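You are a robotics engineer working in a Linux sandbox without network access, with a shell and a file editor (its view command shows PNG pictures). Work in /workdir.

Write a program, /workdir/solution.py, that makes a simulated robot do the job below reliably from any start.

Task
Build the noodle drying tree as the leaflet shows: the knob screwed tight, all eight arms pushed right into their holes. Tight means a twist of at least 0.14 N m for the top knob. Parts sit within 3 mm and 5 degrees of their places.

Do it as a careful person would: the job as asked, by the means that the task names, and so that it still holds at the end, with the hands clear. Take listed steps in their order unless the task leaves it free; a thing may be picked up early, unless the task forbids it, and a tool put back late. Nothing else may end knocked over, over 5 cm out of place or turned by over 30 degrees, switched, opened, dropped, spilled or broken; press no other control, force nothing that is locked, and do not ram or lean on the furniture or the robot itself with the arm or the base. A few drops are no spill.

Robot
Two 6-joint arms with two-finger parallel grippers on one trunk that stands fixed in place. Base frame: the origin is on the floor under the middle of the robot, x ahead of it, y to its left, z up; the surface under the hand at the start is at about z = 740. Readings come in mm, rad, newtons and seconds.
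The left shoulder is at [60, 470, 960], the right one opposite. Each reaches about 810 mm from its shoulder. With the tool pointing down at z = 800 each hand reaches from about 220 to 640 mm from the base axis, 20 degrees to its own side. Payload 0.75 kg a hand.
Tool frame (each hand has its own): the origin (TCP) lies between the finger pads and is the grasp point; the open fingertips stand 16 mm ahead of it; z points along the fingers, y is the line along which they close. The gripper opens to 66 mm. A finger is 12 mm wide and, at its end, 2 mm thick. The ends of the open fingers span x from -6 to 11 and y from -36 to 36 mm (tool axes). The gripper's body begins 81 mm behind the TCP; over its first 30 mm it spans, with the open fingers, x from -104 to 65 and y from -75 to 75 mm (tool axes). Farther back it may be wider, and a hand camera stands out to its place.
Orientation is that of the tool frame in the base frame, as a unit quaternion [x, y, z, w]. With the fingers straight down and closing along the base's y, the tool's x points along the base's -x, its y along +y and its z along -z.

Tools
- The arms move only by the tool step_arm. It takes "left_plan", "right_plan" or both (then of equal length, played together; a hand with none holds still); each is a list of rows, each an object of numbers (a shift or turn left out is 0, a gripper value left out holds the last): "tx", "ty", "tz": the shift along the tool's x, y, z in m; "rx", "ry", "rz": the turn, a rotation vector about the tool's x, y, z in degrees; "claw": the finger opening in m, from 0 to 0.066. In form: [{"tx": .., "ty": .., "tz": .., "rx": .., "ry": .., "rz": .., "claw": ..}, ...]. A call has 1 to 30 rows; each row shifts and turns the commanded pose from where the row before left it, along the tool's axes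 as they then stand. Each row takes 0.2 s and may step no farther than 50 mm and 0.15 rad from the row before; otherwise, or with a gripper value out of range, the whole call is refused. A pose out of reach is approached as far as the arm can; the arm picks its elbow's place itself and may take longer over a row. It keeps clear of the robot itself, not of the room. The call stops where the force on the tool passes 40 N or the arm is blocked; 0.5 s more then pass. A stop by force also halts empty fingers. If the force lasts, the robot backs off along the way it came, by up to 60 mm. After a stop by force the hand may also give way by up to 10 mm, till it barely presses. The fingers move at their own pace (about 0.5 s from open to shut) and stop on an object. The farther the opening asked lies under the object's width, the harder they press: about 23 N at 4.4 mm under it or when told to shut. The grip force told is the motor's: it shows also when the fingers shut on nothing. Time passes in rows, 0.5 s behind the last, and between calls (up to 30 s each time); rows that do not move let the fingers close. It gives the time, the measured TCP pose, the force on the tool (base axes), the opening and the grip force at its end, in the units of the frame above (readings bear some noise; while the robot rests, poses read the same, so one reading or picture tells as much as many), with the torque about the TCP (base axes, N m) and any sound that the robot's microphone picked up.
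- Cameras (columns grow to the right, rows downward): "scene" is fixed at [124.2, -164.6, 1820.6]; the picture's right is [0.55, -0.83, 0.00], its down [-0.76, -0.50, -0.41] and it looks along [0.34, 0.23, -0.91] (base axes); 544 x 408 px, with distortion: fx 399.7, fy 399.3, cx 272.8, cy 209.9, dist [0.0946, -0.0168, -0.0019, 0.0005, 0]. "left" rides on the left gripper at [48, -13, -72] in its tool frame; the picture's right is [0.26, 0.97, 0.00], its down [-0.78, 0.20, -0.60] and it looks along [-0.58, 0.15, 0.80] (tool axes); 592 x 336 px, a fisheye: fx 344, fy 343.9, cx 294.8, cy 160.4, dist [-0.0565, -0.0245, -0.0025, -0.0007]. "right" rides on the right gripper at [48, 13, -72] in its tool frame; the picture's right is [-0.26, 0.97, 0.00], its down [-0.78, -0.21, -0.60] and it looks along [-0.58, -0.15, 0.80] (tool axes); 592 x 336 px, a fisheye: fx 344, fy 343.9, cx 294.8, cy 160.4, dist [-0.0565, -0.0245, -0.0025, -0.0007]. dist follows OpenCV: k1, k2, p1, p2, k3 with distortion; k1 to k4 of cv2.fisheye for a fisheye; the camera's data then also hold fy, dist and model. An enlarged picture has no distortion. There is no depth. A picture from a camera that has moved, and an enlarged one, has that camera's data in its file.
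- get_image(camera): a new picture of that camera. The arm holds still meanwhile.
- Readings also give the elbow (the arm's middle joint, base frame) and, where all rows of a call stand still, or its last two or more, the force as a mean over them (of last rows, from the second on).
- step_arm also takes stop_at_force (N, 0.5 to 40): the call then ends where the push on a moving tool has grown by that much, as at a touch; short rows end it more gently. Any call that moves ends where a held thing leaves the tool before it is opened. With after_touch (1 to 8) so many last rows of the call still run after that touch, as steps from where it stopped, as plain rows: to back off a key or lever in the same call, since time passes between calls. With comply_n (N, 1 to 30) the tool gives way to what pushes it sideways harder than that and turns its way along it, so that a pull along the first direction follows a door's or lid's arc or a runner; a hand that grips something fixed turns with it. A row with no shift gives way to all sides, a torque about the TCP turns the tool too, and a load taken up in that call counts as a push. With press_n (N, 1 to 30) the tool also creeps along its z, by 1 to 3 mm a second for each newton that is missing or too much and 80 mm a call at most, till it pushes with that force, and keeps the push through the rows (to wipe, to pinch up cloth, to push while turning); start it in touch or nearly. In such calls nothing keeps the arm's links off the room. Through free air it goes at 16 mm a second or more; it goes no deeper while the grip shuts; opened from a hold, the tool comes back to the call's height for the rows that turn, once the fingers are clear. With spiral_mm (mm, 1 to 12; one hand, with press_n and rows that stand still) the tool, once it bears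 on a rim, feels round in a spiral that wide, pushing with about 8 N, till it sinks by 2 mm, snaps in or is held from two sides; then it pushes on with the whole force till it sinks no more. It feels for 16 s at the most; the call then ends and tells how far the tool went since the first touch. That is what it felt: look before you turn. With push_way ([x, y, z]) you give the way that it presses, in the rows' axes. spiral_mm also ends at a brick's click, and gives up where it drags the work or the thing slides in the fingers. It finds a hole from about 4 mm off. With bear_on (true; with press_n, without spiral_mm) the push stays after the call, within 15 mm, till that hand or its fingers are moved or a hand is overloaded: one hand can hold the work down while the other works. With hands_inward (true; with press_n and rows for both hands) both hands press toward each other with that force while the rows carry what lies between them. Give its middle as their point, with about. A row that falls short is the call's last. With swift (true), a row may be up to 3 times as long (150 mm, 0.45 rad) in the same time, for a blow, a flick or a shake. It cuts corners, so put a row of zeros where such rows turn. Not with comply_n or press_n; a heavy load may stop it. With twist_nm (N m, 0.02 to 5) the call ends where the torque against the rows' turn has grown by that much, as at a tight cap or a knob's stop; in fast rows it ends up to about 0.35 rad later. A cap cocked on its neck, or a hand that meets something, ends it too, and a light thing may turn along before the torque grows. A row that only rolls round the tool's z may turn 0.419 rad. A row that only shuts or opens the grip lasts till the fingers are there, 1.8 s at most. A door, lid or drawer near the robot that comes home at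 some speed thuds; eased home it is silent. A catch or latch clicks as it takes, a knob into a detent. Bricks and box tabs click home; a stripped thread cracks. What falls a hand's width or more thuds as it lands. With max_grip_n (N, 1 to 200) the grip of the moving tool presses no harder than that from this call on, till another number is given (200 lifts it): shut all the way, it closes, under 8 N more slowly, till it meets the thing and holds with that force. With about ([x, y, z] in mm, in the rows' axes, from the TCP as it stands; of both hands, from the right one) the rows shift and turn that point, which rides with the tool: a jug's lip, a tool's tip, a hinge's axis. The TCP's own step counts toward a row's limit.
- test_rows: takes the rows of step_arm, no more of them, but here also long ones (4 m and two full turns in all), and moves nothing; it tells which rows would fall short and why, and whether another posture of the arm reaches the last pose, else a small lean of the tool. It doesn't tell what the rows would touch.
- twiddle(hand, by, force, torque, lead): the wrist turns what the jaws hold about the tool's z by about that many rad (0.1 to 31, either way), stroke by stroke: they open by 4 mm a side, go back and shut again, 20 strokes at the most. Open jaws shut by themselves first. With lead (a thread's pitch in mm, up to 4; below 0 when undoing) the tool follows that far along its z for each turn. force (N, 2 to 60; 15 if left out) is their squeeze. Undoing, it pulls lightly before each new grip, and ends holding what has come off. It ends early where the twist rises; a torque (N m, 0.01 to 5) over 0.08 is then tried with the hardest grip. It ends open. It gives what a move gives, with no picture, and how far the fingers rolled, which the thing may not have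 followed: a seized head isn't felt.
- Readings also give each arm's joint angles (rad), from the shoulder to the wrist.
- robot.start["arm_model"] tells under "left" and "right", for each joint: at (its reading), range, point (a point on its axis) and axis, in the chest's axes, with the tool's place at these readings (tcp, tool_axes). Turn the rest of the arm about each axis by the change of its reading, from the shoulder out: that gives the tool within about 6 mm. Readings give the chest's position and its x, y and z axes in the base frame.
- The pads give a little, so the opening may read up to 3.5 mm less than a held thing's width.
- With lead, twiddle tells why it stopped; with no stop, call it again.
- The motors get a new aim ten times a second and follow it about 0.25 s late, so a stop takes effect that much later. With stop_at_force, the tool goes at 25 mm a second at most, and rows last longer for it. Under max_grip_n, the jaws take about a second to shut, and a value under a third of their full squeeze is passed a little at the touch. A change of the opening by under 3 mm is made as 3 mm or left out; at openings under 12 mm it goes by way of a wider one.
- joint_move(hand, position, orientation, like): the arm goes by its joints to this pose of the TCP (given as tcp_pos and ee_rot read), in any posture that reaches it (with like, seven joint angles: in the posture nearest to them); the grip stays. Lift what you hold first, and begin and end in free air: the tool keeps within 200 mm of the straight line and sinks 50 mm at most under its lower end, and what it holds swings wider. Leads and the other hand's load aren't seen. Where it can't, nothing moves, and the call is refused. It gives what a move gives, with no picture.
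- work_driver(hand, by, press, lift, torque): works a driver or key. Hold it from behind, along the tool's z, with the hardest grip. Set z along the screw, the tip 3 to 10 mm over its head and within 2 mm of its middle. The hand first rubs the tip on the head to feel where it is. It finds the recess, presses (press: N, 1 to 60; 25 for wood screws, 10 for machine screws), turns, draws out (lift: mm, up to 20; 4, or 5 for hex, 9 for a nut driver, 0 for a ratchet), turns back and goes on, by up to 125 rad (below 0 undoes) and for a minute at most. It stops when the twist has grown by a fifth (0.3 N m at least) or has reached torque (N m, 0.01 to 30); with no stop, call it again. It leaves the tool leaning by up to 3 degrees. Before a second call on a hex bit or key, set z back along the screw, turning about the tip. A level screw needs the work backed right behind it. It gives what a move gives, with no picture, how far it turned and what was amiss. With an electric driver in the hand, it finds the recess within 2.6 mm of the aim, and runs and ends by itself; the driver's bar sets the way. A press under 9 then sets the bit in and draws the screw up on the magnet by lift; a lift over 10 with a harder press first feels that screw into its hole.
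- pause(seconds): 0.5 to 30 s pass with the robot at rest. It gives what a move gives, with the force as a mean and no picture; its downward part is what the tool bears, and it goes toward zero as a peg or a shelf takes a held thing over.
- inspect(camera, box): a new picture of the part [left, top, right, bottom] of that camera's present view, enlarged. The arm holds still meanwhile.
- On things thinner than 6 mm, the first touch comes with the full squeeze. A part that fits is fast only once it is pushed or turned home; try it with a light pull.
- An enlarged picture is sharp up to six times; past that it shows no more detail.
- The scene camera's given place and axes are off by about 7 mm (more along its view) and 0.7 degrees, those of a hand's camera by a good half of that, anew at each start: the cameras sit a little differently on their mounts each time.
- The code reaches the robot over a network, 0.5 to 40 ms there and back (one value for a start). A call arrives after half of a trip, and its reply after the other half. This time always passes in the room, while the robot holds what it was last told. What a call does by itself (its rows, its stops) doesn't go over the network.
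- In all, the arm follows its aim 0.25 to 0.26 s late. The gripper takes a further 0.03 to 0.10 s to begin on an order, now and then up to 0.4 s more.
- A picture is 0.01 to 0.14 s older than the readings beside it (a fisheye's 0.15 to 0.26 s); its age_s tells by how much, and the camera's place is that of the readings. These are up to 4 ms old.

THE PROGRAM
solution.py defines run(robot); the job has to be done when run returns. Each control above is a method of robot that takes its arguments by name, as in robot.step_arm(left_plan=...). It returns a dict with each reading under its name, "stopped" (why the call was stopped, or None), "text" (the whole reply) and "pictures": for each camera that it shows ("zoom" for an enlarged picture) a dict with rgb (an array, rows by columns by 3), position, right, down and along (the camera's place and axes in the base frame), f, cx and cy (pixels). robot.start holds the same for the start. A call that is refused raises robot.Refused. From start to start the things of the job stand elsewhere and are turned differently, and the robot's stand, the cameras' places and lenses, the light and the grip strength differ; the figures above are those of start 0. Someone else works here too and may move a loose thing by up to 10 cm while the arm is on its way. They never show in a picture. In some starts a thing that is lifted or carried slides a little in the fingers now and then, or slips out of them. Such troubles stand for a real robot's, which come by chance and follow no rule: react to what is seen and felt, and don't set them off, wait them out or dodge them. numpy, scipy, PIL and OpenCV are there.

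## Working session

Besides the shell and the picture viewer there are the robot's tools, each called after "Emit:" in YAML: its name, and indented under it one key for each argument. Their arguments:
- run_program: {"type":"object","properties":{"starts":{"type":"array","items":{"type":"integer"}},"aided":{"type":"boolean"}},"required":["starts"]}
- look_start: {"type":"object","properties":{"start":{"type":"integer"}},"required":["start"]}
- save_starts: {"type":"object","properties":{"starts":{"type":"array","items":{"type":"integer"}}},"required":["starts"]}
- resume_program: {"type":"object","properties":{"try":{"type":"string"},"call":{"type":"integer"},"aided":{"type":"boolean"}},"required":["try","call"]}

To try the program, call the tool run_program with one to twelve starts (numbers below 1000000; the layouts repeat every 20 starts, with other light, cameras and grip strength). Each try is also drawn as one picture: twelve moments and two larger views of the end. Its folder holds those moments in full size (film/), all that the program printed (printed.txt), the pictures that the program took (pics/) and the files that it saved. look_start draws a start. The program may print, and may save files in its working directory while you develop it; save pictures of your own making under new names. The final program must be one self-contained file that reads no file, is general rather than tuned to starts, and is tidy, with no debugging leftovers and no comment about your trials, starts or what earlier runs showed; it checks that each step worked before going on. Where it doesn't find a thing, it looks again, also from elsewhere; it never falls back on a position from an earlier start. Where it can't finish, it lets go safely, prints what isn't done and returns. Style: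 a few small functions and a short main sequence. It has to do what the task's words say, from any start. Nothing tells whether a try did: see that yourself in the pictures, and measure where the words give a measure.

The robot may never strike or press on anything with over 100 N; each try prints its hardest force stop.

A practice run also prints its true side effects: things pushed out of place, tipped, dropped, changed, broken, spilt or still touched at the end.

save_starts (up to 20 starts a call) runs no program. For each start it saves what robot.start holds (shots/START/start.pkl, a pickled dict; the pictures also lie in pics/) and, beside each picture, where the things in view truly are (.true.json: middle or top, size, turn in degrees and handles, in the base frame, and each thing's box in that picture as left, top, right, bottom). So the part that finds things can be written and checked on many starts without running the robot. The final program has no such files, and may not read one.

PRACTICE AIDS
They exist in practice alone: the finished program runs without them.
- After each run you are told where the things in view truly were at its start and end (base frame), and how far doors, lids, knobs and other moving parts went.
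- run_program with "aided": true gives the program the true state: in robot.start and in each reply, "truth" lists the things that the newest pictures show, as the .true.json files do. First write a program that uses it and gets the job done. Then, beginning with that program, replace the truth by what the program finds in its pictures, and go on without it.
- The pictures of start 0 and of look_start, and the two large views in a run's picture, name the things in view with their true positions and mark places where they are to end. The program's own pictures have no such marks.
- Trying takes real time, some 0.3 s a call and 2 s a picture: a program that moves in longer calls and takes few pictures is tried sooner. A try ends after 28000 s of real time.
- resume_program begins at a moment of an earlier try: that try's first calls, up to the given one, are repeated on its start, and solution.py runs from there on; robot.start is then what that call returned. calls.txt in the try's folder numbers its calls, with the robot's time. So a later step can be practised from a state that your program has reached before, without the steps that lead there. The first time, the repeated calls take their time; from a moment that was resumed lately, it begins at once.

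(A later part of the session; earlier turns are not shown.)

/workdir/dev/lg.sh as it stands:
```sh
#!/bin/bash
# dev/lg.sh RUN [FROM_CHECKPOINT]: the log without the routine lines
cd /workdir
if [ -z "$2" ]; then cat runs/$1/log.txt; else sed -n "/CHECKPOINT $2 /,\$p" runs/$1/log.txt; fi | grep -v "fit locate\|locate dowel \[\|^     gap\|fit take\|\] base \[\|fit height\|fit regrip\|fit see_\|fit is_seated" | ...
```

Emit:
run_program:
  starts: [40,42,45,46,47,48,49,50,51,52,53,54]
  aided: true

```text
start 40: the program ran to its end; ended at 2581 s after 1516 calls; force stops 0; side effects: none; picture: runs/096_start40/film.png
truly, at the start (base frame, mm): weighted tree base middle [566.0, 55.0, 756.0], turned -13.0 degrees; square post middle [538.0, 475.0, 765.0], turned -90.0 degrees; long sleeve middle [599.0, 385.0, 798.0], turned 36.0 degrees; dark hub middle [385.0, 378.0, 757.0], turned -66.0 degrees; short sleeve middle [701.0, 406.0, 755.0], turned 93.0 degrees; red hub middle [394.0, 221.0, 758.0], turned 139.0 degrees; thick washer middle [524.0, 355.0, 752.0], turned -26.0 degrees; dowel arm middle [544.0, -85.0, 762.0], turned 1.0 degrees; dowel arm middle [544.0, -120.0, 762.0], turned 1.0 degrees; dowel arm middle [545.0, -155.0, 762.0], turned 1.0 degrees; dowel arm middle [545.0, -190.0, 762.0], turned 1.0 degrees; dowel arm middle [545.0, -225.0, 762.0], turned 1.0 degrees; dowel arm middle [546.0, -260.0, 762.0], turned 1.0 degrees; dowel arm middle [546.0, -295.0, 762.0], turned 1.0 degrees; dowel arm middle [546.0, -330.0, 762.0], turned 1.0 degrees; top knob middle [505.0, 283.0, 762.0], turned -111.0 degrees
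truly, at the end (base frame, mm): weighted tree base middle [425.0, 89.0, 756.0], turned -11.0 degrees; square post middle [425.0, 89.0, 863.0], turned -101.0 degrees; long sleeve middle [425.0, 88.0, 822.0], turned 86.0 degrees; dark hub middle [425.0, 89.0, 884.0], turned 169.0 degrees; short sleeve middle [425.0, 89.0, 916.0], turned -70.0 degrees; red hub middle [426.0, 89.0, 948.0], turned -100.0 degrees; thick washer middle [425.0, 89.0, 965.0], turned -120.0 degrees; dowel arm middle [506.0, 74.0, 881.0], turned -11.0 degrees; dowel arm middle [441.0, 169.0, 881.0], turned 79.0 degrees; dowel arm middle [410.0, 9.0, 881.0], turned 79.0 degrees; dowel arm middle [346.0, 106.0, 881.0], turned -12.0 degrees; dowel arm middle [495.0, 133.0, 945.0], turned 32.0 degrees; dowel arm middle [472.0, 19.0, 945.0], turned 123.0 degrees; dowel arm middle [379.0, 156.0, 945.0], turned 125.0 degrees; dowel arm middle [359.0, 42.0, 945.0], turned 35.0 degrees; top knob middle [426.0, 89.0, 984.0], turned -128.0 degrees

start 42: the program ran to its end; ended at 2569 s after 1461 calls; force stops 0; side effects: none; picture: runs/096_start42/film.png
truly, at the start (base frame, mm): weighted tree base middle [467.0, -35.0, 756.0], turned 72.0 degrees; square post middle [438.0, 375.0, 765.0], turned -90.0 degrees; long sleeve middle [430.0, 330.0, 798.0], turned 83.0 degrees; dark hub middle [321.0, 304.0, 760.0], turned -16.0 degrees; short sleeve middle [602.0, 277.0, 760.0], turned -127.0 degrees; red hub middle [455.0, 229.0, 760.0], turned -88.0 degrees; thick washer middle [506.0, 312.0, 752.0], turned 109.0 degrees; dowel arm middle [421.0, -182.0, 762.0], turned -7.0 degrees; dowel arm middle [417.0, -217.0, 762.0], turned -7.0 degrees; dowel arm middle [413.0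, -252.0, 762.0], turned -7.0 degrees; dowel arm middle [409.0, -287.0, 762.0], turned -7.0 degrees; dowel arm middle [405.0, -321.0, 762.0], turned -7.0 degrees; dowel arm middle [401.0, -356.0, 762.0], turned -7.0 degrees; dowel arm middle [397.0, -391.0, 762.0], turned -7.0 degrees; dowel arm middle [392.0, -426.0, 762.0], turned -7.0 degrees; top knob middle [465.0, 161.0, 762.0], turned -179.0 degrees
truly, at the end (base frame, mm): weighted tree base middle [341.0, -43.0, 756.0], turned 69.0 degrees; long sleeve middle [341.0, -44.0, 822.0], turned -33.0 degrees; dark hub middle [341.0, -44.0, 884.0], turned -21.0 degrees; short sleeve middle [341.0, -44.0, 916.0], turned -53.0 degrees; red hub middle [341.0, -44.0, 948.0], turned 161.0 degrees; thick washer middle [341.0, -44.0, 965.0], turned 109.0 degrees; dowel arm middle [417.0, -75.0, 881.0], turned -22.0 degrees; dowel arm middle [370.0, 33.0, 881.0], turned -111.0 degrees; dowel arm middle [312.0, -120.0, 881.0], turned -111.0 degrees; dowel arm middle [264.0, -16.0, 881.0], turned 160.0 degrees; dowel arm middle [415.0, -7.0, 945.0], turned 26.0 degrees; dowel arm middle [379.0, -117.0, 945.0], turned -63.0 degrees; dowel arm middle [303.0, 28.0, 945.0], turned 119.0 degrees; dowel arm middle [268.0, -80.0, 945.0], turned -153.0 degrees; top knob middle [341.0, -44.0, 984.0], turned 82.0 degrees

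start 45: the program ran to its end; ended at 2485 s after 1413 calls; force stops 0; side effects: none; picture: runs/096_start45/film.png
truly, at the start (base frame, mm): weighted tree base middle [491.0, -72.0, 756.0], turned -112.0 degrees; square post middle [489.0, 333.0, 765.0], turned -96.0 degrees; long sleeve middle [563.0, 236.0, 798.0], turned 134.0 degrees; dark hub middle [361.0, 263.0, 760.0], turned 1.0 degrees; short sleeve middle [704.0, 217.0, 760.0], turned -168.0 degrees; red hub middle [506.0, 151.0, 760.0], turned 5.0 degrees; thick washer middle [483.0, 243.0, 752.0], turned -96.0 degrees; dowel arm middle [508.0, -219.0, 762.0], turned 1.0 degrees; dowel arm middle [509.0, -254.0, 762.0], turned 1.0 degrees; dowel arm middle [510.0, -289.0, 762.0], turned 1.0 degrees; dowel arm middle [511.0, -324.0, 762.0], turned 1.0 degrees; dowel arm middle [512.0, -359.0, 762.0], turned 1.0 degrees; dowel arm middle [513.0, -394.0, 762.0], turned 1.0 degrees; dowel arm middle [514.0, -429.0, 762.0], turned 1.0 degrees; dowel arm middle [514.0, -464.0, 762.0], turned 1.0 degrees; top knob middle [474.0, 75.0, 762.0], turned 83.0 degrees
truly, at the end (base frame, mm): weighted tree base middle [383.0, -68.0, 756.0], turned -118.0 degrees; long sleeve middle [383.0, -69.0, 822.0], turned 46.0 degrees; dark hub middle [383.0, -69.0, 884.0], turned -29.0 degrees; short sleeve middle [383.0, -69.0, 916.0], turned -151.0 degrees; red hub middle [384.0, -69.0, 948.0], turned 62.0 degrees; thick washer middle [384.0, -69.0, 965.0], turned -65.0 degrees; dowel arm middle [454.0, -110.0, 881.0], turned -30.0 degrees; dowel arm middle [422.0, 3.0, 881.0], turned 62.0 degrees; dowel arm middle [344.0, -141.0, 881.0], turned 61.0 degrees; dowel arm middle [311.0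, -31.0, 881.0], turned 153.0 degrees; dowel arm middle [463.0, -46.0, 945.0], turned 16.0 degrees; dowel arm middle [408.0, -147.0, 945.0], turned -73.0 degrees; dowel arm middle [360.0, 9.0, 945.0], turned 107.0 degrees; dowel arm middle [306.0, -93.0, 945.0], turned 17.0 degrees; top knob middle [384.0, -69.0, 984.0], turned 127.0 degrees

start 46: the program crashed; ended at 1918 s after 1063 calls; force stops 0; side effects: hw tree arm5 is still touched; picture: runs/096_start46/film.png
truly, at the start (base frame, mm): weighted tree base middle [504.0, 70.0, 756.0], turned -163.0 degrees; square post middle [527.0, 486.0, 765.0], turned -99.0 degrees; long sleeve middle [599.0, 393.0, 798.0], turned -136.0 degrees; dark hub middle [402.0, 442.0, 760.0], turned 166.0 degrees; short sleeve middle [648.0, 232.0, 755.0], turned 77.0 degrees; red hub middle [366.0, 308.0, 760.0], turned -142.0 degrees; thick washer middle [534.0, 379.0, 752.0], turned -118.0 degrees; dowel arm middle [481.0, -83.0, 762.0], turned 9.0 degrees; dowel arm middle [487.0, -117.0, 762.0], turned 9.0 degrees; dowel arm middle [493.0, -152.0, 762.0], turned 9.0 degrees; dowel arm middle [498.0, -186.0, 762.0], turned 9.0 degrees; dowel arm middle [504.0, -221.0, 762.0], turned 9.0 degrees; dowel arm middle [510.0, -256.0, 762.0], turned 9.0 degrees; dowel arm middle [515.0, -290.0, 762.0], turned 9.0 degrees; dowel arm middle [521.0, -325.0, 762.0], turned 9.0 degrees; top knob middle [457.0, 241.0, 762.0], turned 40.0 degrees
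truly, at the end (base frame, mm): weighted tree base middle [379.0, 107.0, 756.0], turned -159.0 degrees; long sleeve middle [379.0, 107.0, 822.0], turned -83.0 degrees; dark hub middle [379.0, 107.0, 884.0], turned -158.0 degrees; short sleeve middle [379.0, 107.0, 916.0], turned 22.0 degrees; red hub middle [378.0, 107.0, 948.0], turned -68.0 degrees; thick washer middle [379.0, 107.0, 965.0], turned -119.0 degrees; dowel arm middle [456.0, 136.0, 881.0], turned -159.0 degrees; dowel arm middle [410.0, 31.0, 881.0], turned 112.0 degrees; dowel arm middle [349.0, 183.0, 881.0], turned 111.0 degrees; dowel arm middle [304.0, 75.0, 881.0], turned 23.0 degrees; dowel arm middle [454.0, 76.0, 945.0], turned -22.0 degrees; dowel arm middle [490.0, 5.0, 1031.0], turned 90.0 degrees; dowel arm middle [515.0, -288.0, 762.0], turned 10.0 degrees; dowel arm middle [521.0, -323.0, 762.0], turned 10.0 degrees; top knob middle [379.0, 107.0, 984.0], turned 19.0 degrees; dowel board middle [501.0, -202.0, 751.0], turned -81.0 degrees
Traceback (most recent call last):
  File "solution.py", line 2281, in run
    try: _run(robot)
         ~~~~^^^^^^^
  File "solution.py", line 2048, in run
    for step in build(shop):
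                ~~~~~^^^^^^
  File "solution.py", line 2027, in build
    persist(shop, mount, seat)
    ~~~~~~~^^^^^^^^^^^^^^^^^^^
  File "solution.py", line 2225, in persist
    r = _persist(shop, counted, *seat, **k)
  File "solution.py", line 2007, in persist
    if step(shop, *seat):
       ~~~~^^^^^^^^^^^^^
  File "solution.py", line 2224, in counted
    return step(shop, *seat)
  File "solution.py", line 1930, in mount
    seat_part(shop, part.carrier, part, seat)
    ~~~~~~~~~^^^^^^^^^^^^^^^^^^^^^^^^^^^^^^^^
  File "solution.py", line 1847, in seat_part
    return hand_over(shop, arm, part, seat) if part.kind == 'dowel' else put_down(shop, arm, part, stopovers(shop, arm, seat))
           ~~~~~~~~~^^^^^^^^^^^^^^^^^^^^^^^
  File "solution.py", line 1581, in hand_over
    take(shop, taker, part, *grasp)
    ~~~~^^^^^^^^^^^^^^^^^^^^^^^^^^^
  File "solution.py", line 2145, in g
    r = f(*a, **k)
  File "solution.py", line 1455, in take
    if not confirm(shop, [come_up(shop, arm, part, grip, opening)], part, SEEN, 8):
                          ~~~~~~~^^^^^^^^^^^^^^^^^^^^^^^^^^^^^^^^
  File "solution.py", line 2145, in g
    r = f(*a, **k)
  File "solution.py", line 1434, in come_up
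    shop.travel(arm, arm.solve(backed(part.T @ grip, run_up(part)), arm.solve(part.T @ grip)))
    ~~~~~~~~~~~^^^^^^^^^^^^^^^^^^^^^^^^^^^^^^^^^^^^^^^^^^^^^^^^^^^^^^^^^^^^^^^^^^^^^^^^^^^^^^^
  File "solution.py", line 900, in travel
    route = room.route(goal, arm.gap) or room.route(goal, arm.gap, 12) or room.route(goal, arm.gap, 3)
            ~~~~~~~~~~^^^^^^^^^^^^^^^
  File "solution.py", line 812, in route
    nodes = [goal, arm.q, *self.ways_out(goal), *self.ways_out(arm.q)]
                           ~~~~~~~~~~~~~^^^^^^
  File "solution.py", line 802, in ways_out
    T = self.arm.forward(q)
  File "solution.py", line 626, in forward
    wrist = turn([-q[3], 0, 0]) @ turn([0, q[4], 0]) @ turn([-q[5], 0, 0])
                   ~^^^
TypeError: 'NoneType' object is not subscriptable

start 47: the program ran to its end; ended at 2865 s after 1637 calls; force stops 0; side effects: none; picture: runs/096_start47/film.png
truly, at the start (base frame, mm): weighted tree base middle [572.0, -11.0, 756.0], turned 144.0 degrees; square post middle [487.0, 390.0, 765.0], turned -90.0 degrees; long sleeve middle [367.0, 349.0, 798.0], turned 87.0 degrees; dark hub middle [431.0, 260.0, 760.0], turned 168.0 degrees; short sleeve middle [654.0, 261.0, 760.0], turned 123.0 degrees; red hub middle [383.0, 126.0, 759.0], turned 163.0 degrees; thick washer middle [513.0, 324.0, 752.0], turned -22.0 degrees; dowel arm middle [488.0, -175.0, 762.0], turned 1.0 degrees; dowel arm middle [489.0, -210.0, 762.0], turned 1.0 degrees; dowel arm middle [490.0, -245.0, 762.0], turned 1.0 degrees; dowel arm middle [490.0, -280.0, 762.0], turned 1.0 degrees; dowel arm middle [491.0, -315.0, 762.0], turned 1.0 degrees; dowel arm middle [491.0, -350.0, 762.0], turned 1.0 degrees; dowel arm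 middle [492.0, -385.0, 762.0], turned 1.0 degrees; dowel arm middle [492.0, -420.0, 762.0], turned 1.0 degrees; top knob middle [505.0, 176.0, 762.0], turned 38.0 degrees
truly, at the end (base frame, mm): weighted tree base middle [362.0, -59.0, 756.0], turned 144.0 degrees; long sleeve middle [363.0, -59.0, 822.0], turned 94.0 degrees; dark hub middle [363.0, -59.0, 884.0], turned 143.0 degrees; short sleeve middle [364.0, -59.0, 916.0], turned 177.0 degrees; red hub middle [364.0, -59.0, 948.0], turned -126.0 degrees; thick washer middle [364.0, -59.0, 965.0], turned -31.0 degrees; dowel arm middle [429.0, -108.0, 881.0], turned 143.0 degrees; dowel arm middle [412.0, 7.0, 881.0], turned 54.0 degrees; dowel arm middle [314.0, -125.0, 881.0], turned 54.0 degrees; dowel arm middle [299.0, -9.0, 881.0], turned 142.0 degrees; dowel arm middle [445.0, -47.0, 945.0], turned 9.0 degrees; dowel arm middle [376.0, -142.0, 945.0], turned -81.0 degrees; dowel arm middle [353.0, 23.0, 945.0], turned -84.0 degrees; dowel arm middle [282.0, -72.0, 945.0], turned 9.0 degrees; top knob middle [364.0, -60.0, 984.0], turned -60.0 degrees

start 48: the program ran to its end; ended at 2463 s after 1401 calls; force stops 0; side effects: none; picture: runs/096_start48/film.png
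truly, at the start (base frame, mm): weighted tree base middle [488.0, -94.0, 756.0], turned -2.0 degrees; square post middle [494.0, 324.0, 765.0], turned -82.0 degrees; long sleeve middle [589.0, 242.0, 798.0], turned 173.0 degrees; dark hub middle [386.0, 245.0, 760.0], turned 158.0 degrees; short sleeve middle [593.0, 85.0, 768.0], turned -144.0 degrees; red hub middle [413.0, 141.0, 760.0], turned 156.0 degrees; thick washer middle [507.0, 193.0, 752.0], turned 90.0 degrees; dowel arm middle [532.0, -231.0, 762.0], turned -6.0 degrees; dowel arm middle [528.0, -266.0, 762.0], turned -6.0 degrees; dowel arm middle [525.0, -301.0, 762.0], turned -6.0 degrees; dowel arm middle [521.0, -336.0, 762.0], turned -6.0 degrees; dowel arm middle [517.0, -371.0, 762.0], turned -6.0 degrees; dowel arm middle [514.0, -405.0, 762.0], turned -6.0 degrees; dowel arm middle [510.0, -440.0, 762.0], turned -6.0 degrees; dowel arm middle [506.0, -475.0, 762.0], turned -6.0 degrees; top knob middle [449.0, 58.0, 762.0], turned 105.0 degrees
truly, at the end (base frame, mm): weighted tree base middle [360.0, -85.0, 756.0], turned -2.0 degrees; square post middle [360.0, -85.0, 863.0], turned 178.0 degrees; long sleeve middle [360.0, -85.0, 822.0], turned 14.0 degrees; dark hub middle [360.0, -85.0, 884.0], turned 88.0 degrees; short sleeve middle [360.0, -85.0, 916.0], turned -161.0 degrees; red hub middle [360.0, -85.0, 948.0], turned 91.0 degrees; thick washer middle [360.0, -85.0, 965.0], turned 117.0 degrees; dowel arm middle [441.0, -90.0, 881.0], turned -4.0 degrees; dowel arm middle [364.0, -3.0, 881.0], turned 87.0 degrees; dowel arm middle [358.0, -167.0, 881.0], turned 89.0 degrees; dowel arm middle [278.0, -81.0, 881.0], turned -3.0 degrees; dowel arm middle [419.0, -27.0, 945.0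], turned -136.0 degrees; dowel arm middle [419.0, -143.0, 945.0], turned -45.0 degrees; dowel arm middle [301.0, -28.0, 945.0], turned 136.0 degrees; dowel arm middle [303.0, -144.0, 945.0], turned 46.0 degrees; top knob middle [360.0, -85.0, 984.0], turned 31.0 degrees

start 49: the program ran to its end; ended at 3067 s after 1743 calls; force stops 0; side effects: none; picture: runs/096_start49/film.png
truly, at the start (base frame, mm): weighted tree base middle [474.0, 14.0, 756.0], turned -169.0 degrees; square post middle [438.0, 425.0, 765.0], turned -90.0 degrees; long sleeve middle [445.0, 352.0, 798.0], turned 40.0 degrees; dark hub middle [353.0, 361.0, 760.0], turned -132.0 degrees; short sleeve middle [567.0, 152.0, 764.0], turned -17.0 degrees; red hub middle [389.0, 160.0, 759.0], turned 128.0 degrees; thick washer middle [522.0, 352.0, 752.0], turned -40.0 degrees; dowel arm middle [390.0, -121.0, 762.0], turned 3.0 degrees; dowel arm middle [392.0, -155.0, 762.0], turned 3.0 degrees; dowel arm middle [393.0, -190.0, 762.0], turned 3.0 degrees; dowel arm middle [395.0, -225.0, 762.0], turned 3.0 degrees; dowel arm middle [397.0, -260.0, 762.0], turned 3.0 degrees; dowel arm middle [398.0, -295.0, 762.0], turned 3.0 degrees; dowel arm middle [400.0, -330.0, 762.0], turned 3.0 degrees; dowel arm middle [401.0, -365.0, 762.0], turned 3.0 degrees; top knob middle [450.0, 265.0, 762.0], turned 103.0 degrees
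truly, at the end (base frame, mm): weighted tree base middle [336.0, 21.0, 756.0], turned -165.0 degrees; long sleeve middle [336.0, 21.0, 822.0], turned -79.0 degrees; dark hub middle [337.0, 21.0, 884.0], turned 105.0 degrees; short sleeve middle [337.0, 21.0, 916.0], turned 68.0 degrees; red hub middle [337.0, 21.0, 948.0], turned -162.0 degrees; thick washer middle [337.0, 21.0, 965.0], turned -31.0 degrees; dowel arm middle [416.0, 43.0, 881.0], turned 16.0 degrees; dowel arm middle [358.0, -58.0, 881.0], turned -75.0 degrees; dowel arm middle [316.0, 100.0, 881.0], turned -75.0 degrees; dowel arm middle [258.0, 0.0, 881.0], turned -165.0 degrees; dowel arm middle [411.0, -16.0, 945.0], turned -26.0 degrees; dowel arm middle [374.0, 95.0, 945.0], turned -116.0 degrees; dowel arm middle [302.0, -54.0, 945.0], turned -115.0 degrees; dowel arm middle [265.0, 59.0, 945.0], turned 152.0 degrees; top knob middle [338.0, 21.0, 984.0], turned 87.0 degrees

start 50: the program ran to its end; ended at 2696 s after 1579 calls; force stops 0; side effects: none; picture: runs/096_start50/film.png
truly, at the start (base frame, mm): weighted tree base middle [445.0, 25.0, 756.0], turned 40.0 degrees; square post middle [400.0, 454.0, 765.0], turned -82.0 degrees; long sleeve middle [504.0, 357.0, 798.0], turned 50.0 degrees; dark hub middle [385.0, 341.0, 760.0], turned 88.0 degrees; short sleeve middle [533.0, 213.0, 768.0], turned -24.0 degrees; red hub middle [288.0, 206.0, 758.0], turned 17.0 degrees; thick washer middle [470.0, 417.0, 752.0], turned 35.0 degrees; dowel arm middle [449.0, -136.0, 762.0], turned 3.0 degrees; dowel arm middle [451.0, -171.0, 762.0], turned 3.0 degrees; dowel arm middle [452.0, -206.0, 762.0], turned 3.0 degrees; dowel arm middle [454.0,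 -241.0, 762.0], turned 3.0 degrees; dowel arm middle [456.0, -276.0, 762.0], turned 3.0 degrees; dowel arm middle [457.0, -311.0, 762.0], turned 3.0 degrees; dowel arm middle [459.0, -346.0, 762.0], turned 3.0 degrees; dowel arm middle [461.0, -380.0, 762.0], turned 3.0 degrees; top knob middle [359.0, 231.0, 762.0], turned -119.0 degrees
truly, at the end (base frame, mm): weighted tree base middle [356.0, 72.0, 756.0], turned 39.0 degrees; long sleeve middle [357.0, 72.0, 822.0], turned -77.0 degrees; dark hub middle [357.0, 72.0, 884.0], turned 128.0 degrees; short sleeve middle [357.0, 72.0, 916.0], turned 114.0 degrees; red hub middle [357.0, 72.0, 948.0], turned 131.0 degrees; thick washer middle [357.0, 72.0, 965.0], turned 38.0 degrees; dowel arm middle [420.0, 124.0, 881.0], turned 39.0 degrees; dowel arm middle [407.0, 8.0, 881.0], turned 128.0 degrees; dowel arm middle [307.0, 137.0, 881.0], turned 127.0 degrees; dowel arm middle [293.0, 21.0, 881.0], turned 39.0 degrees; dowel arm middle [440.0, 69.0, 945.0], turned -2.0 degrees; dowel arm middle [361.0, 154.0, 945.0], turned -93.0 degrees; dowel arm middle [354.0, -10.0, 945.0], turned -91.0 degrees; dowel arm middle [274.0, 77.0, 945.0], turned 177.0 degrees; top knob middle [357.0, 72.0, 984.0], turned -122.0 degrees; hub board middle [414.0, 340.0, 751.0], turned -82.0 degrees

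start 51: the program ran to its end; ended at 1290 s after 739 calls; force stops 0; side effects: hw tree knob on the floor; picture: runs/096_start51/film.png
truly, at the start (base frame, mm): weighted tree base middle [458.0, 3.0, 756.0], turned 98.0 degrees; square post middle [363.0, 413.0, 765.0], turned -83.0 degrees; long sleeve middle [470.0, 351.0, 798.0], turned -82.0 degrees; dark hub middle [286.0, 291.0, 760.0], turned 13.0 degrees; short sleeve middle [621.0, 192.0, 760.0], turned -71.0 degrees; red hub middle [279.0, 163.0, 760.0], turned 96.0 degrees; thick washer middle [420.0, 300.0, 752.0], turned -5.0 degrees; dowel arm middle [378.0, -121.0, 762.0], turned 0.0 degrees; dowel arm middle [378.0, -156.0, 762.0], turned 0.0 degrees; dowel arm middle [379.0, -191.0, 762.0], turned 0.0 degrees; dowel arm middle [379.0, -226.0, 762.0], turned 0.0 degrees; dowel arm middle [379.0, -261.0, 762.0], turned 0.0 degrees; dowel arm middle [379.0, -296.0, 762.0], turned 0.0 degrees; dowel arm middle [379.0, -331.0, 762.0], turned 0.0 degrees; dowel arm middle [380.0, -366.0, 762.0], turned 0.0 degrees; top knob middle [367.0, 182.0, 762.0], turned 47.0 degrees
truly, at the end (base frame, mm): weighted tree base middle [339.0, 31.0, 756.0], turned 102.0 degrees; long sleeve middle [338.0, 31.0, 822.0], turned 156.0 degrees; dark hub middle [339.0, 31.0, 884.0], turned 102.0 degrees; short sleeve middle [338.0, 31.0, 916.0], turned 133.0 degrees; red hub middle [339.0, 31.0, 948.0], turned -168.0 degrees; thick washer middle [338.0, 32.0, 964.0], turned -134.0 degrees; dowel arm middle [378.0, -121.0, 762.0], turned 0.0 degrees; dowel arm middle [378.0, -156.0, 762.0], turned 0.0 degrees; dowel arm middle [379.0, -191.0, 762.0], turned 0.0 degrees; dowel arm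 middle [379.0, -226.0, 762.0], turned 0.0 degrees; dowel arm middle [379.0, -261.0, 762.0], turned 0.0 degrees; dowel arm middle [379.0, -296.0, 762.0], turned 0.0 degrees; dowel arm middle [379.0, -331.0, 762.0], turned 0.0 degrees; dowel arm middle [380.0, -366.0, 762.0], turned 0.0 degrees; hub board middle [375.0, 299.0, 751.0], turned -83.0 degrees
Stopped: found no knob on the table. Not done: knob, arm, arm, arm, arm, arm, arm, arm, arm, last check of the arms.

start 52: the program ran to its end; ended at 3062 s after 1550 calls; force stops 0; side effects: none; picture: runs/096_start52/film.png
truly, at the start (base frame, mm): weighted tree base middle [586.0, 35.0, 756.0], turned -167.0 degrees; square post middle [489.0, 414.0, 765.0], turned -92.0 degrees; long sleeve middle [442.0, 477.0, 790.0], turned -80.0 degrees; dark hub middle [418.0, 351.0, 760.0], turned -178.0 degrees; short sleeve middle [715.0, 238.0, 760.0], turned 148.0 degrees; red hub middle [355.0, 237.0, 760.0], turned 176.0 degrees; thick washer middle [571.0, 349.0, 752.0], turned 20.0 degrees; dowel arm middle [466.0, -136.0, 762.0], turned -13.0 degrees; dowel arm middle [458.0, -171.0, 762.0], turned -13.0 degrees; dowel arm middle [450.0, -205.0, 762.0], turned -13.0 degrees; dowel arm middle [442.0, -239.0, 762.0], turned -13.0 degrees; dowel arm middle [434.0, -273.0, 762.0], turned -13.0 degrees; dowel arm middle [427.0, -307.0, 762.0], turned -13.0 degrees; dowel arm middle [419.0, -341.0, 762.0], turned -13.0 degrees; dowel arm middle [411.0, -375.0, 762.0], turned -13.0 degrees; top knob middle [428.0, 208.0, 762.0], turned -166.0 degrees
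truly, at the end (base frame, mm): weighted tree base middle [368.0, 53.0, 756.0], turned -163.0 degrees; long sleeve middle [368.0, 52.0, 822.0], turned 148.0 degrees; dark hub middle [369.0, 53.0, 884.0], turned -163.0 degrees; short sleeve middle [369.0, 52.0, 916.0], turned 30.0 degrees; red hub middle [369.0, 53.0, 948.0], turned -73.0 degrees; thick washer middle [369.0, 52.0, 965.0], turned -57.0 degrees; dowel arm middle [447.0, 75.0, 881.0], turned 16.0 degrees; dowel arm middle [394.0, -25.0, 881.0], turned 108.0 degrees; dowel arm middle [346.0, 131.0, 881.0], turned 106.0 degrees; dowel arm middle [291.0, 28.0, 881.0], turned -162.0 degrees; dowel arm middle [488.0, 149.0, 745.0], turned -1.0 degrees; dowel arm middle [391.0, 132.0, 776.0], turned -87.0 degrees; dowel arm middle [317.0, -9.0, 776.0], turned -145.0 degrees; dowel arm middle [332.0, -20.0, 945.0], turned -117.0 degrees; top knob middle [369.0, 53.0, 984.0], turned 168.0 degrees
Stopped: it did not work out in many tries. Not done: arm, last check of the arms.

start 53: the program ran to its end; ended at 2426 s after 1379 calls; force stops 0; side effects: none; picture: runs/096_start53/film.png
truly, at the start (base frame, mm): weighted tree base middle [497.0, 37.0, 756.0], turned 91.0 degrees; square post middle [500.0, 427.0, 765.0], turned -90.0 degrees; long sleeve middle [613.0, 328.0, 798.0], turned -35.0 degrees; dark hub middle [370.0, 340.0, 760.0], turned -125.0 degrees; short sleeve middle [568.0, 244.0, 768.0], turned 93.0 degrees; red hub middle [404.0, 171.0, 760.0], turned -166.0 degrees; thick washer middle [526.0, 306.0, 752.0], turned 113.0 degrees; dowel arm middle [447.0, -129.0, 762.0], turned -10.0 degrees; dowel arm middle [441.0, -164.0, 762.0], turned -10.0 degrees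; dowel arm middle [435.0, -198.0, 762.0], turned -10.0 degrees; dowel arm middle [429.0, -233.0, 762.0], turned -10.0 degrees; dowel arm middle [423.0, -267.0, 762.0], turned -10.0 degrees; dowel arm middle [417.0, -302.0, 762.0], turned -10.0 degrees; dowel arm middle [411.0, -336.0, 762.0], turned -10.0 degrees; dowel arm middle [405.0, -371.0, 762.0], turned -10.0 degrees; top knob middle [519.0, 189.0, 762.0], turned -77.0 degrees
truly, at the end (base frame, mm): weighted tree base middle [360.0, 47.0, 756.0], turned 93.0 degrees; square post middle [361.0, 47.0, 863.0], turned -177.0 degrees; long sleeve middle [361.0, 47.0, 822.0], turned -157.0 degrees; dark hub middle [361.0, 47.0, 884.0], turned -87.0 degrees; short sleeve middle [362.0, 47.0, 916.0], turned -142.0 degrees; red hub middle [362.0, 47.0, 948.0], turned -85.0 degrees; thick washer middle [362.0, 46.0, 965.0], turned 19.0 degrees; dowel arm middle [443.0, 52.0, 881.0], turned 4.0 degrees; dowel arm middle [367.0, -34.0, 881.0], turned 94.0 degrees; dowel arm middle [356.0, 129.0, 881.0], turned 94.0 degrees; dowel arm middle [279.0, 43.0, 881.0], turned -177.0 degrees; dowel arm middle [424.0, -8.0, 945.0], turned -42.0 degrees; dowel arm middle [416.0, 109.0, 945.0], turned -131.0 degrees; dowel arm middle [309.0, -16.0, 945.0], turned -130.0 degrees; dowel arm middle [300.0, 100.0, 945.0], turned 139.0 degrees; top knob middle [362.0, 47.0, 984.0], turned -92.0 degrees

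start 54: the program ran to its end; ended at 2405 s after 1396 calls; force stops 0; side effects: none; picture: runs/096_start54/film.png
truly, at the start (base frame, mm): weighted tree base middle [507.0, 22.0, 756.0], turned -16.0 degrees; square post middle [481.0, 436.0, 765.0], turned -91.0 degrees; long sleeve middle [496.0, 314.0, 798.0], turned -80.0 degrees; dark hub middle [332.0, 354.0, 758.0], turned 69.0 degrees; short sleeve middle [753.0, 333.0, 760.0], turned -6.0 degrees; red hub middle [357.0, 205.0, 760.0], turned 73.0 degrees; thick washer middle [512.0, 381.0, 752.0], turned -81.0 degrees; dowel arm middle [542.0, -134.0, 762.0], turned -8.0 degrees; dowel arm middle [537.0, -168.0, 762.0], turned -8.0 degrees; dowel arm middle [531.0, -203.0, 762.0], turned -8.0 degrees; dowel arm middle [526.0, -237.0, 762.0], turned -8.0 degrees; dowel arm middle [521.0, -272.0, 762.0], turned -8.0 degrees; dowel arm middle [516.0, -307.0, 762.0], turned -8.0 degrees; dowel arm middle [511.0, -341.0, 762.0], turned -8.0 degrees; dowel arm middle [506.0, -376.0, 762.0], turned -8.0 degrees; top knob middle [508.0, 202.0, 762.0], turned -142.0 degrees
truly, at the end (base frame, mm): weighted tree base middle [387.0, 62.0, 756.0], turned -14.0 degrees; square post middle [387.0, 62.0, 863.0], turned -104.0 degrees; long sleeve middle [387.0, 62.0, 822.0], turned 164.0 degrees; dark hub middle [387.0, 62.0, 884.0], turned -104.0 degrees; short sleeve middle [387.0, 62.0, 916.0], turned -122.0 degrees; red hub middle [387.0, 63.0, 948.0], turned 166.0 degrees; thick washer middle [386.0, 62.0, 965.0], turned -57.0 degrees; dowel arm middle [466.0, 42.0, 881.0], turned 166.0 degrees; dowel arm middle [408.0, 142.0, 881.0], turned 75.0 degrees; dowel arm middle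 [366.0, -17.0, 881.0], turned 75.0 degrees; dowel arm middle [308.0, 84.0, 881.0], turned -15.0 degrees; dowel arm middle [458.0, 104.0, 945.0], turned 29.0 degrees; dowel arm middle [430.0, -7.0, 945.0], turned 122.0 degrees; dowel arm middle [344.0, 132.0, 945.0], turned -58.0 degrees; dowel arm middle [316.0, 19.0, 945.0], turned 32.0 degrees; top knob middle [387.0, 63.0, 984.0], turned -151.0 degrees
```

```bash
cd /workdir; echo ---- 46; W=220 dev/lg.sh 096_start46 | tail -14; echo ---- 51; W=220 dev/lg.sh 096_start51 | sed -n '/washer True/,$p' | head -50
```

```text
---- 46
[966 t1762 c97] seated dowel True [ 3.07 -0.79  0.28] TRUE h -0.5 dz -3.0 hub [379.0, 107.0, 884.0] y-158.0 dowel y22.0 t18 ALL d-157:-0.5 d-68:0.1 d21:0.3 d112:-0.3 YAW dark:1 red :1 top :-3
CHECKPOINT 13 at call 966 t=1762 cpu=97
[973 t1779 c98] take dowel right lean 75 h 26 open 25 at [ 506.58 -225.23  763.88]
       fit sight base 0.72 d [-1.83  1.33  0.49] [ 0.   -0.   -0.17] | dowel 0.88 d [-0.08  0.35  0.05] [-0.03 -0.08 -0.28]
[1007 t1833 c100]   height 17.2 off [2.46 1.05] tilt [-0.64 -0.07] TRUE h 17.9 dz -2.0 hub [377.0, 108.0, 948.0] y-68.0 dowel y-22.0 t59 
[1010 t1836 c100]   height 11.6 off [-0.28 -0.07] tilt [-0.29 -0.19] TRUE h 11.6 dz 0.0 hub [378.0, 107.0, 948.0] y-68.0 dowel y-23.0 t60 
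[1013 t1840 c100]   height 3.1 off [-0.02  0.29] tilt [-0.12 -0.22] TRUE h 2.7 dz 0.0 hub [379.0, 107.0, 948.0] y-68.0 dowel y-23.0 t60 
[1016 t1843 c100]   height -1.1 off [ 0.75 -0.42] tilt [-0.59 -0.1 ] TRUE h -0.5 dz -1.0 hub [377.0, 108.0, 948.0] y-68.0 dowel y-23.0 t59 
[1019 t1846 c101]   height -1.1 off [ 0.68 -1.  ] tilt [-1.2   0.41] TRUE h -0.1 dz 0.0 hub [375.0, 110.0, 948.0] y-68.0 dowel y-23.0 t60 
[1034 t1873 c103] seated dowel True [2.98 0.91 0.2 ] TRUE h 0.1 dz -3.0 hub [378.0, 107.0, 948.0] y-68.0 dowel y-22.0 t57 ALL d-157:-0.5 d-68:0.1 d21:0.3 d112:-0.3 r-22:0.1 YAW dark:1 red :1 top :-2
CHECKPOINT 14 at call 1034 t=1873 cpu=103
[1041 t1890 c103] take dowel right lean 70 h 26 open 25 at [ 511.88 -259.83  763.79]
[1057 t1917 c105] take dowel left lean 60 h 50 open 25 at [ 494.18   -0.73 1030.46]
CHECKPOINT crash at call 1058 t=1918 cpu=105
---- 51
[515 t934 c58] seated washer True [-0.  0.  0.]  | TRUE post [339.0, 31.0, 863.0] y-168.0 t0 [748.0, 977.0] | TRUE washer [339.0, 30.0, 965.0] y-131.0 t0 [960.0, 969.0]
CHECKPOINT 8 at call 515 t=934 cpu=58
[528 t955 c62] locate knob [367.88 183.63 763.07] z[ 0. -0.  1.] yaw -0.0  | TRUE knob [367.0, 182.0, 762.0] y47.0 t0 [748.0, 777.0]
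[528 t955 c62] take knob left lean 0 h 10 open 46 at [367.88 183.63 763.07]
       fit sight base 0.46 d [-0.72 -0.9   0.13] [ 0.   0.  -0.7] | knob 0.41 d [-0.41  0.24 -0.38] [ 0. -0. -0.]
Trying again: the knob is no longer between the fingers.
     at counted>mount>seat_part>screw_down>regrip
Trying again: the knob or the tree is not seen where it should be.
     at counted>mount>is_seated>see_on_post>measure>measure
[592 t1069 c67] sweep [339.67  32.47 740.  ]
[616 t1098 c72] sweep [332.   0. 740.]
[640 t1133 c78] sweep [332. 320. 740.]
[662 t1165 c83] sweep [ 332. -320.  740.]
[686 t1201 c88] sweep [552. 320. 740.]
[712 t1242 c92] sweep [512.   0. 740.]
Stopped: found no knob on the table. Not done: knob, arm, arm, arm, arm, arm, arm, arm, arm, last check of the arms.
```

```bash
cd /workdir; echo ---- 52; W=260 dev/lg.sh 096_start52 | sed -n '/CHECKPOINT 15 /,$p' | sed -e 's/hub \[.*ALL/ALL/' | head -90
```

```text
---- 52
CHECKPOINT 15 at call 1145 t=2031 cpu=107
[1151 t2044 c108] take dowel right lean 60 h 20 open 25 at [ 421.06 -342.94  763.3 ]
       fit sight base 0.73 d [-0.36 -0.79 -0.34] [ 0.    0.   -0.25] | dowel 0.91 d [ 0.76 -0.35 -0.98] [-0.21  0.11 -0.14]
[1185 t2102 c110]   press left lean 35 aside -0 strain 0.33
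     pressed: before [-0.41 -0.2   2.72] after [ 1.12 -2.26  0.85] F [ 8.1 -8.7 12.5]
       fit steadying base 0.00 d [-0.  0.  0.] [0. 0. 0.] | knob 0.40 d [0. 0. 0.] [ 0.  0. -0.]
[1201 t2127 c110]   height 13.0 off [ 1.33 -0.12] tilt [-0.12  0.05] TRUE h 11.5 dz 0.0 hub [369.0, 52.0, 948.0] y-72.0 dowel y-115.0 t1 
[1204 t2130 c110]   height 5.7 off [0.52 0.66] tilt [-0.11 -0.03] TRUE h 4.3 dz 0.0 hub [369.0, 52.0, 948.0] y-71.0 dowel y-115.0 t1 
[1207 t2134 c111]   height 0.7 off [ 0.67 -0.41] tilt [0.01 0.01] TRUE h 0.3 dz 0.0 hub [369.0, 53.0, 948.0] y-73.0 dowel y-115.0 t1 
Trying again: the dowel or the tree is not seen where it should be.
     at counted>mount>is_seated>see_in_hub>measure>measure
[1237 t2193 c113] take dowel right lean 60 h 27 open 25 at [ 413.22 -376.62  762.93]
       fit sight base 0.74 d [-0.64  0.41  1.05] [ 0.    0.   -0.18] | dowel 0.90 d [1.17 0.51 0.09] [ 0.01 -0.   -0.68]
[1266 t2243 c116]   press left lean 35 aside -0 strain 0.32
     pressed: before [ 0.13 -0.04  2.77] after [ 2.28 -1.58 -0.68] F [ 4.9 -8.7 10. ]
       fit steadying base 0.00 d [-0. -0.  0.] [0. 0. 0.] | knob 0.41 d [0. 0. 0.] [ 0. -0.  0.]
[1282 t2267 c116]   height 18.1 off [1.13 1.73] tilt [0.07 0.01] TRUE h 17.7 dz 0.0 hub [370.0, 52.0, 948.0] y-73.0 dowel y-116.0 t59 
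[1285 t2270 c116]   height 15.9 off [0.84 0.08] tilt [ 0.13 -0.07] TRUE h 15.1 dz 0.0 hub [370.0, 52.0, 948.0] y-73.0 dowel y-117.0 t60 
[1288 t2273 c116]   height 13.6 off [0.49 1.71] tilt [ 0.16 -0.12] TRUE h 13.3 dz 1.0 hub [370.0, 52.0, 948.0] y-71.0 dowel y-117.0 t60 
[1291 t2277 c117]   height 6.1 off [0.73 0.68] tilt [ 0.27 -0.31] TRUE h 5.2 dz 0.0 hub [369.0, 52.0, 948.0] y-72.0 dowel y-117.0 t60 
[1294 t2280 c117]   height 0.4 off [1.35 0.74] tilt [ 0.43 -0.24] TRUE h -0.2 dz 0.0 hub [370.0, 53.0, 948.0] y-72.0 dowel y-117.0 t59 
[1297 t2283 c117]   height 0.1 off [1.7  1.04] tilt [0.82 0.04] TRUE h -0.2 dz 0.0 hub [372.0, 54.0, 948.0] y-72.0 dowel y-117.0 t59 
[1316 t2318 c119] seated dowel True [4.13 0.05 0.21] TRUE h -0.2 dz -3.0 ALL d-162:-0.1 d-72:-0.1 d16:-1.0 d106:-0.7 r-117:-0.2 YAW dark:0 red :0 top :-29
CHECKPOINT 16 at call 1316 t=2318 cpu=119
[1316 t2318 c119] sweep [336.16 -21.6  740.  ]
Trying again: no hand can take the dowel.
     at counted>mount>fetch>pick>choose_hand
Trying again: no hand can take the dowel.
     at counted>mount>fetch>pick>choose_hand
Trying again: no hand can take the dowel.
     at counted>mount>fetch>pick>choose_hand
Trying again: no hand can take the dowel.
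     at counted>mount>fetch>pick>choose_hand
Trying again: no hand can take the dowel.
     at counted>mount>fetch>pick>choose_hand
Trying again: no hand can take the dowel.
     at counted>mount>fetch>pick>choose_hand
Trying again: no hand can take the dowel.
     at counted>mount>fetch>pick>choose_hand
Trying again: no hand can take the dowel.
     at counted>mount>fetch>pick>choose_hand
Trying again: no hand can take the dowel.
     at counted>mount>fetch>pick>choose_hand
Trying again: no hand can take the dowel.
     at counted>mount>fetch>pick>choose_hand
Trying again: no hand can take the dowel.
     at counted>mount>fetch>pick>choose_hand
Trying again: no hand can take the dowel.
     at counted>mount>fetch>pick>choose_hand
Trying again: no hand can take the dowel.
     at counted>mount>fetch>pick>choose_hand
Trying again: no hand can take the dowel.
     at counted>mount>fetch>pick>choose_hand
Trying again: no hand can take the dowel.
     at counted>mount>fetch>pick>choose_hand
Trying again: no hand can take the dowel.
     at counted>mount>fetch>pick>choose_hand
Stopped: it did not work out in many tries. Not done: arm, last check of the arms.
```

```bash
cd /workdir; for s in 40 42 45 47 48 49 50 53 54; do echo "== $s"; grep -h -A1 "Trying\|push home\|seated.*False\|wiggle\|sweep \[" runs/096_start$s/log.txt | grep -v "^--\|fit \|CHECK\|locate" | cut -c1-190 | sed -e 's/hub \[.*ALL/ALL/'; grep "seated dowel" runs/096_start$s/log.txt | tail -1 | sed -e 's/.*ALL/ALL/'; done
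```

```text
== 40
[78 t128 c6] sweep [576.96 362.47 744.  ]
survey [('parts board', [532.0, 362.0, 745.0]), ('dowel board', [544.0, -206.0, 744.0]), ('base', [564.0, 56.0, 756.0]), ('post', [534.0, 477.0, 766.0]), ('red hub', [391.0, 222.0, 758.0]), 
Trying again: the dowel did not go in.
     at counted>mount>seat_part>insert>back_out
ALL d-101:-0.6 d-10:0.4 d79:-0.4 d168:-1.2 r-145:-0.2 r-57:1.8 r33:-0.2 r125:-0.2 YAW squa:0 dark:0 red :1 top :-27
== 42
[77 t128 c7] sweep [484.56 258.64 744.  ]
survey [('parts board', [440.0, 259.0, 744.0]), ('dowel board', [410.0, -307.0, 744.0]), ('base', [471.0, -38.0, 756.0]), ('post', [442.0, 374.0, 765.0]), ('red hub', [460.0, 227.0, 760.0]),
[578 t1128 c68] seated knob False [ 0.   -0.    7.28]  | TRUE post [341.0, -44.0, 863.0] y159.0 t0 [748.0, 977.0] | TRUE knob [341.0, -45.0, 990.0] y78.0 t0 [976.0, 1005.0]
[578 t1128 c68] take knob right lean 0 h 10 open 46 at [345.04 -46.43 991.28]
ALL d-111:-0.7 d-22:0.1 d69:0.3 d160:-0.1 r-154:-0.6 r-63:0.3 r27:0.7 r118:-0.6 YAW dark:0 red :2 top :13
== 45
[77 t129 c6] sweep [517.18 221.51 744.  ]
survey [('parts board', [472.0, 221.0, 744.0]), ('dowel board', [514.0, -340.0, 744.0]), ('base', [491.0, -70.0, 756.0]), ('post', [485.0, 336.0, 766.0]), ('red hub', [503.0, 154.0, 761.0]),
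[594 t1150 c65] seated knob False [0.   0.   7.02]  | TRUE post [382.0, -69.0, 863.0] y-119.0 t0 [748.0, 977.0] | TRUE knob [382.0, -69.0, 990.0] y125.0 t0 [976.0, 1005.0]
[594 t1150 c66] take knob right lean 0 h 10 open 46 at [381.34 -68.45 991.02]
ALL d-118:-0.1 d-30:-0.0 d62:-0.1 d152:-0.6 r-163:-0.4 r-73:-0.4 r16:0.3 r107:-0.4 YAW dark:-1 red :0 top :-25
== 47
[77 t127 c6] sweep [534.38 279.68 744.  ]
survey [('parts board', [489.0, 280.0, 744.0]), ('dowel board', [497.0, -294.0, 744.0]), ('base', [578.0, -7.0, 756.0]), ('post', [490.0, 394.0, 766.0]), ('red hub', [387.0, 129.0, 760.0]), 
[578 t1120 c67] seated knob False [0.  0.  7.1]  | TRUE post [362.0, -59.0, 863.0] y-127.0 t0 [748.0, 977.0] | TRUE knob [362.0, -60.0, 990.0] y-69.0 t0 [976.0, 1005.0]
[578 t1120 c67] take knob right lean 0 h 10 open 46 at [366.85 -56.75 991.1 ]
Trying again: the dowel did not go in.
     at counted>mount>seat_part>insert>back_out
[1452 t2569 c135] seated dowel False [ 3.29 -2.79  3.5 ] TRUE h 1.5 dz -4.0 ALL d-127:-0.6 d-37:-0.6 d53:0.2 d141:-0.2 r-173:0.6 r-82:-0.1 r6
[1452 t2569 c135] push home from 3.5
[1452 t2569 c135]   come up dowel right lean 90 h 40
ALL d-127:0.2 d-37:0.2 d53:0.2 d142:-0.8 r-171:1.0 r-82:1.9 r8:-0.1 r98:0.7 YAW dark:-1 red :0 top :-24
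== 48
[77 t127 c6] sweep [560.75 211.18 744.  ]
survey [('parts board', [515.0, 211.0, 744.0]), ('dowel board', [527.0, -353.0, 745.0]), ('base', [496.0, -93.0, 756.0]), ('post', [502.0, 325.0, 765.0]), ('red hub', [421.0, 142.0, 760.0]),
     wiggle from 22.4
[590 t1140 c66] seated knob False [0.   0.   7.43]  | TRUE post [361.0, -85.0, 863.0] y178.0 t1 [748.0, 977.0] | TRUE knob [362.0, -86.0, 990.0] y29.0 t1 [975.0, 1005.0]
[590 t1140 c67] take knob right lean 0 h 10 open 46 at [368.85 -84.4  991.43]
ALL d-91:0.0 d-4:-0.8 d87:0.1 d177:0.1 r-134:0.0 r-45:0.7 r45:0.7 r136:0.0 YAW squa:0 dark:0 red :3 top :33
== 49
[78 t130 c6] sweep [485.56 315.23 744.  ]
survey [('parts board', [441.0, 315.0, 744.0]), ('dowel board', [402.0, -241.0, 744.0]), ('base', [480.0, 17.0, 756.0]), ('post', [443.0, 430.0, 766.0]), ('red hub', [395.0, 164.0, 759.0]), 
Trying again: the dowel did not go in.
     at counted>mount>seat_part>insert>back_out
[949 t1714 c95] seated dowel False [ 5.43 -2.01  4.44] TRUE h 2.6 dz -4.0 ALL d-74:0.0 d16:-1.0 d104:2.6 YAW dark:1 red :0 top :-19
[949 t1714 c95] push home from 4.4
[949 t1714 c95]   come up dowel left lean 60 h 35
[1325 t2350 c125] seated dowel False [ 4.77 -0.22  5.37] TRUE h 3.1 dz -4.0 ALL d-165:-0.3 d-74:0.0 d16:-0.7 d105:-0.3 r-120:3.1 r-29:1.7 r6
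[1325 t2350 c125] push home from 5.4
[1325 t2350 c126]   come up dowel right lean 60 h 35
[1490 t2631 c142] seated dowel False [ 4.73 -3.71  4.65] TRUE h 3.6 dz -4.0 ALL d-165:-0.3 d-75:-0.3 d16:-0.7 d106:0.0 r-116:0.3 r-28:1.6 r
[1490 t2631 c142] push home from 4.7
[1490 t2631 c142]   come up dowel left lean 60 h 42
[1548 t2738 c146] seated dowel False [3.75 0.63 3.6 ] TRUE h 2.1 dz -4.0 ALL d-165:-0.3 d-75:-0.3 d16:-0.7 d105:-0.3 r-116:0.3 r-27:2.1 r64:
[1548 t2738 c146] push home from 3.6
[1548 t2738 c147]   come up dowel right lean 60 h 42
ALL d-165:-0.3 d-75:-0.3 d16:0.0 d105:-0.3 r-115:0.8 r-27:0.7 r63:0.7 r152:-0.6 YAW dark:0 red :3 top :-18
== 50
[78 t127 c6] sweep [464.39 338.83 744.  ]
survey [('parts board', [420.0, 339.0, 744.0]), ('dowel board', [460.0, -260.0, 744.0]), ('base', [451.0, 23.0, 756.0]), ('post', [406.0, 453.0, 766.0]), ('red hub', [294.0, 205.0, 757.0]), 
[1231 t2148 c113] seated dowel False [ 4.47 -0.97  3.5 ] TRUE h 2.5 dz -4.0 ALL d-142:-0.8 d-53:-0.6 d39:-0.2 d127:0.2 r-96:2.5 r-6:1.5 r83:2
[1231 t2148 c113] push home from 3.5
[1231 t2148 c114]   come up dowel right lean 60 h 35
[1396 t2423 c127] seated dowel False [ 4.78 -0.4   3.36] TRUE h 2.3 dz -4.0 ALL d-141:0.5 d-52:0.0 d39:-0.9 d128:0.0 r-94:-0.8 r-4:1.2 r85:2.3
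[1396 t2423 c127] push home from 3.4
[1396 t2423 c127]   come up dowel left lean 60 h 42
ALL d-141:-0.2 d-52:-0.8 d40:-0.3 d128:0.0 r-92:0.1 r-2:1.1 r87:0.1 r177:1.2 YAW dark:-1 red :2 top :19
== 53
[78 t129 c6] sweep [544.99 311.47 744.  ]
survey [('parts board', [500.0, 312.0, 744.0]), ('dowel board', [430.0, -252.0, 744.0]), ('base', [500.0, 35.0, 756.0]), ('post', [502.0, 427.0, 766.0]), ('red hub', [406.0, 170.0, 759.0]), 
ALL d-177:0.1 d-86:-0.8 d3:0.2 d93:0.2 r-130:0.3 r-42:0.9 r49:0.2 r139:-0.4 YAW squa:0 dark:0 red :2 top :-5
== 54
[78 t128 c6] sweep [521.05 321.25 744.  ]
survey [('parts board', [476.0, 321.0, 744.0]), ('dowel board', [524.0, -256.0, 744.0]), ('base', [508.0, 20.0, 756.0]), ('post', [481.0, 436.0, 766.0]), ('red hub', [357.0, 205.0, 760.0]), 
ALL d-105:-0.3 d-14:-0.5 d75:0.7 d164:0.0 r-148:1.5 r-58:0.2 r30:-0.0 r122:-0.7 YAW squa:0 dark:0 red :0 top :43
```

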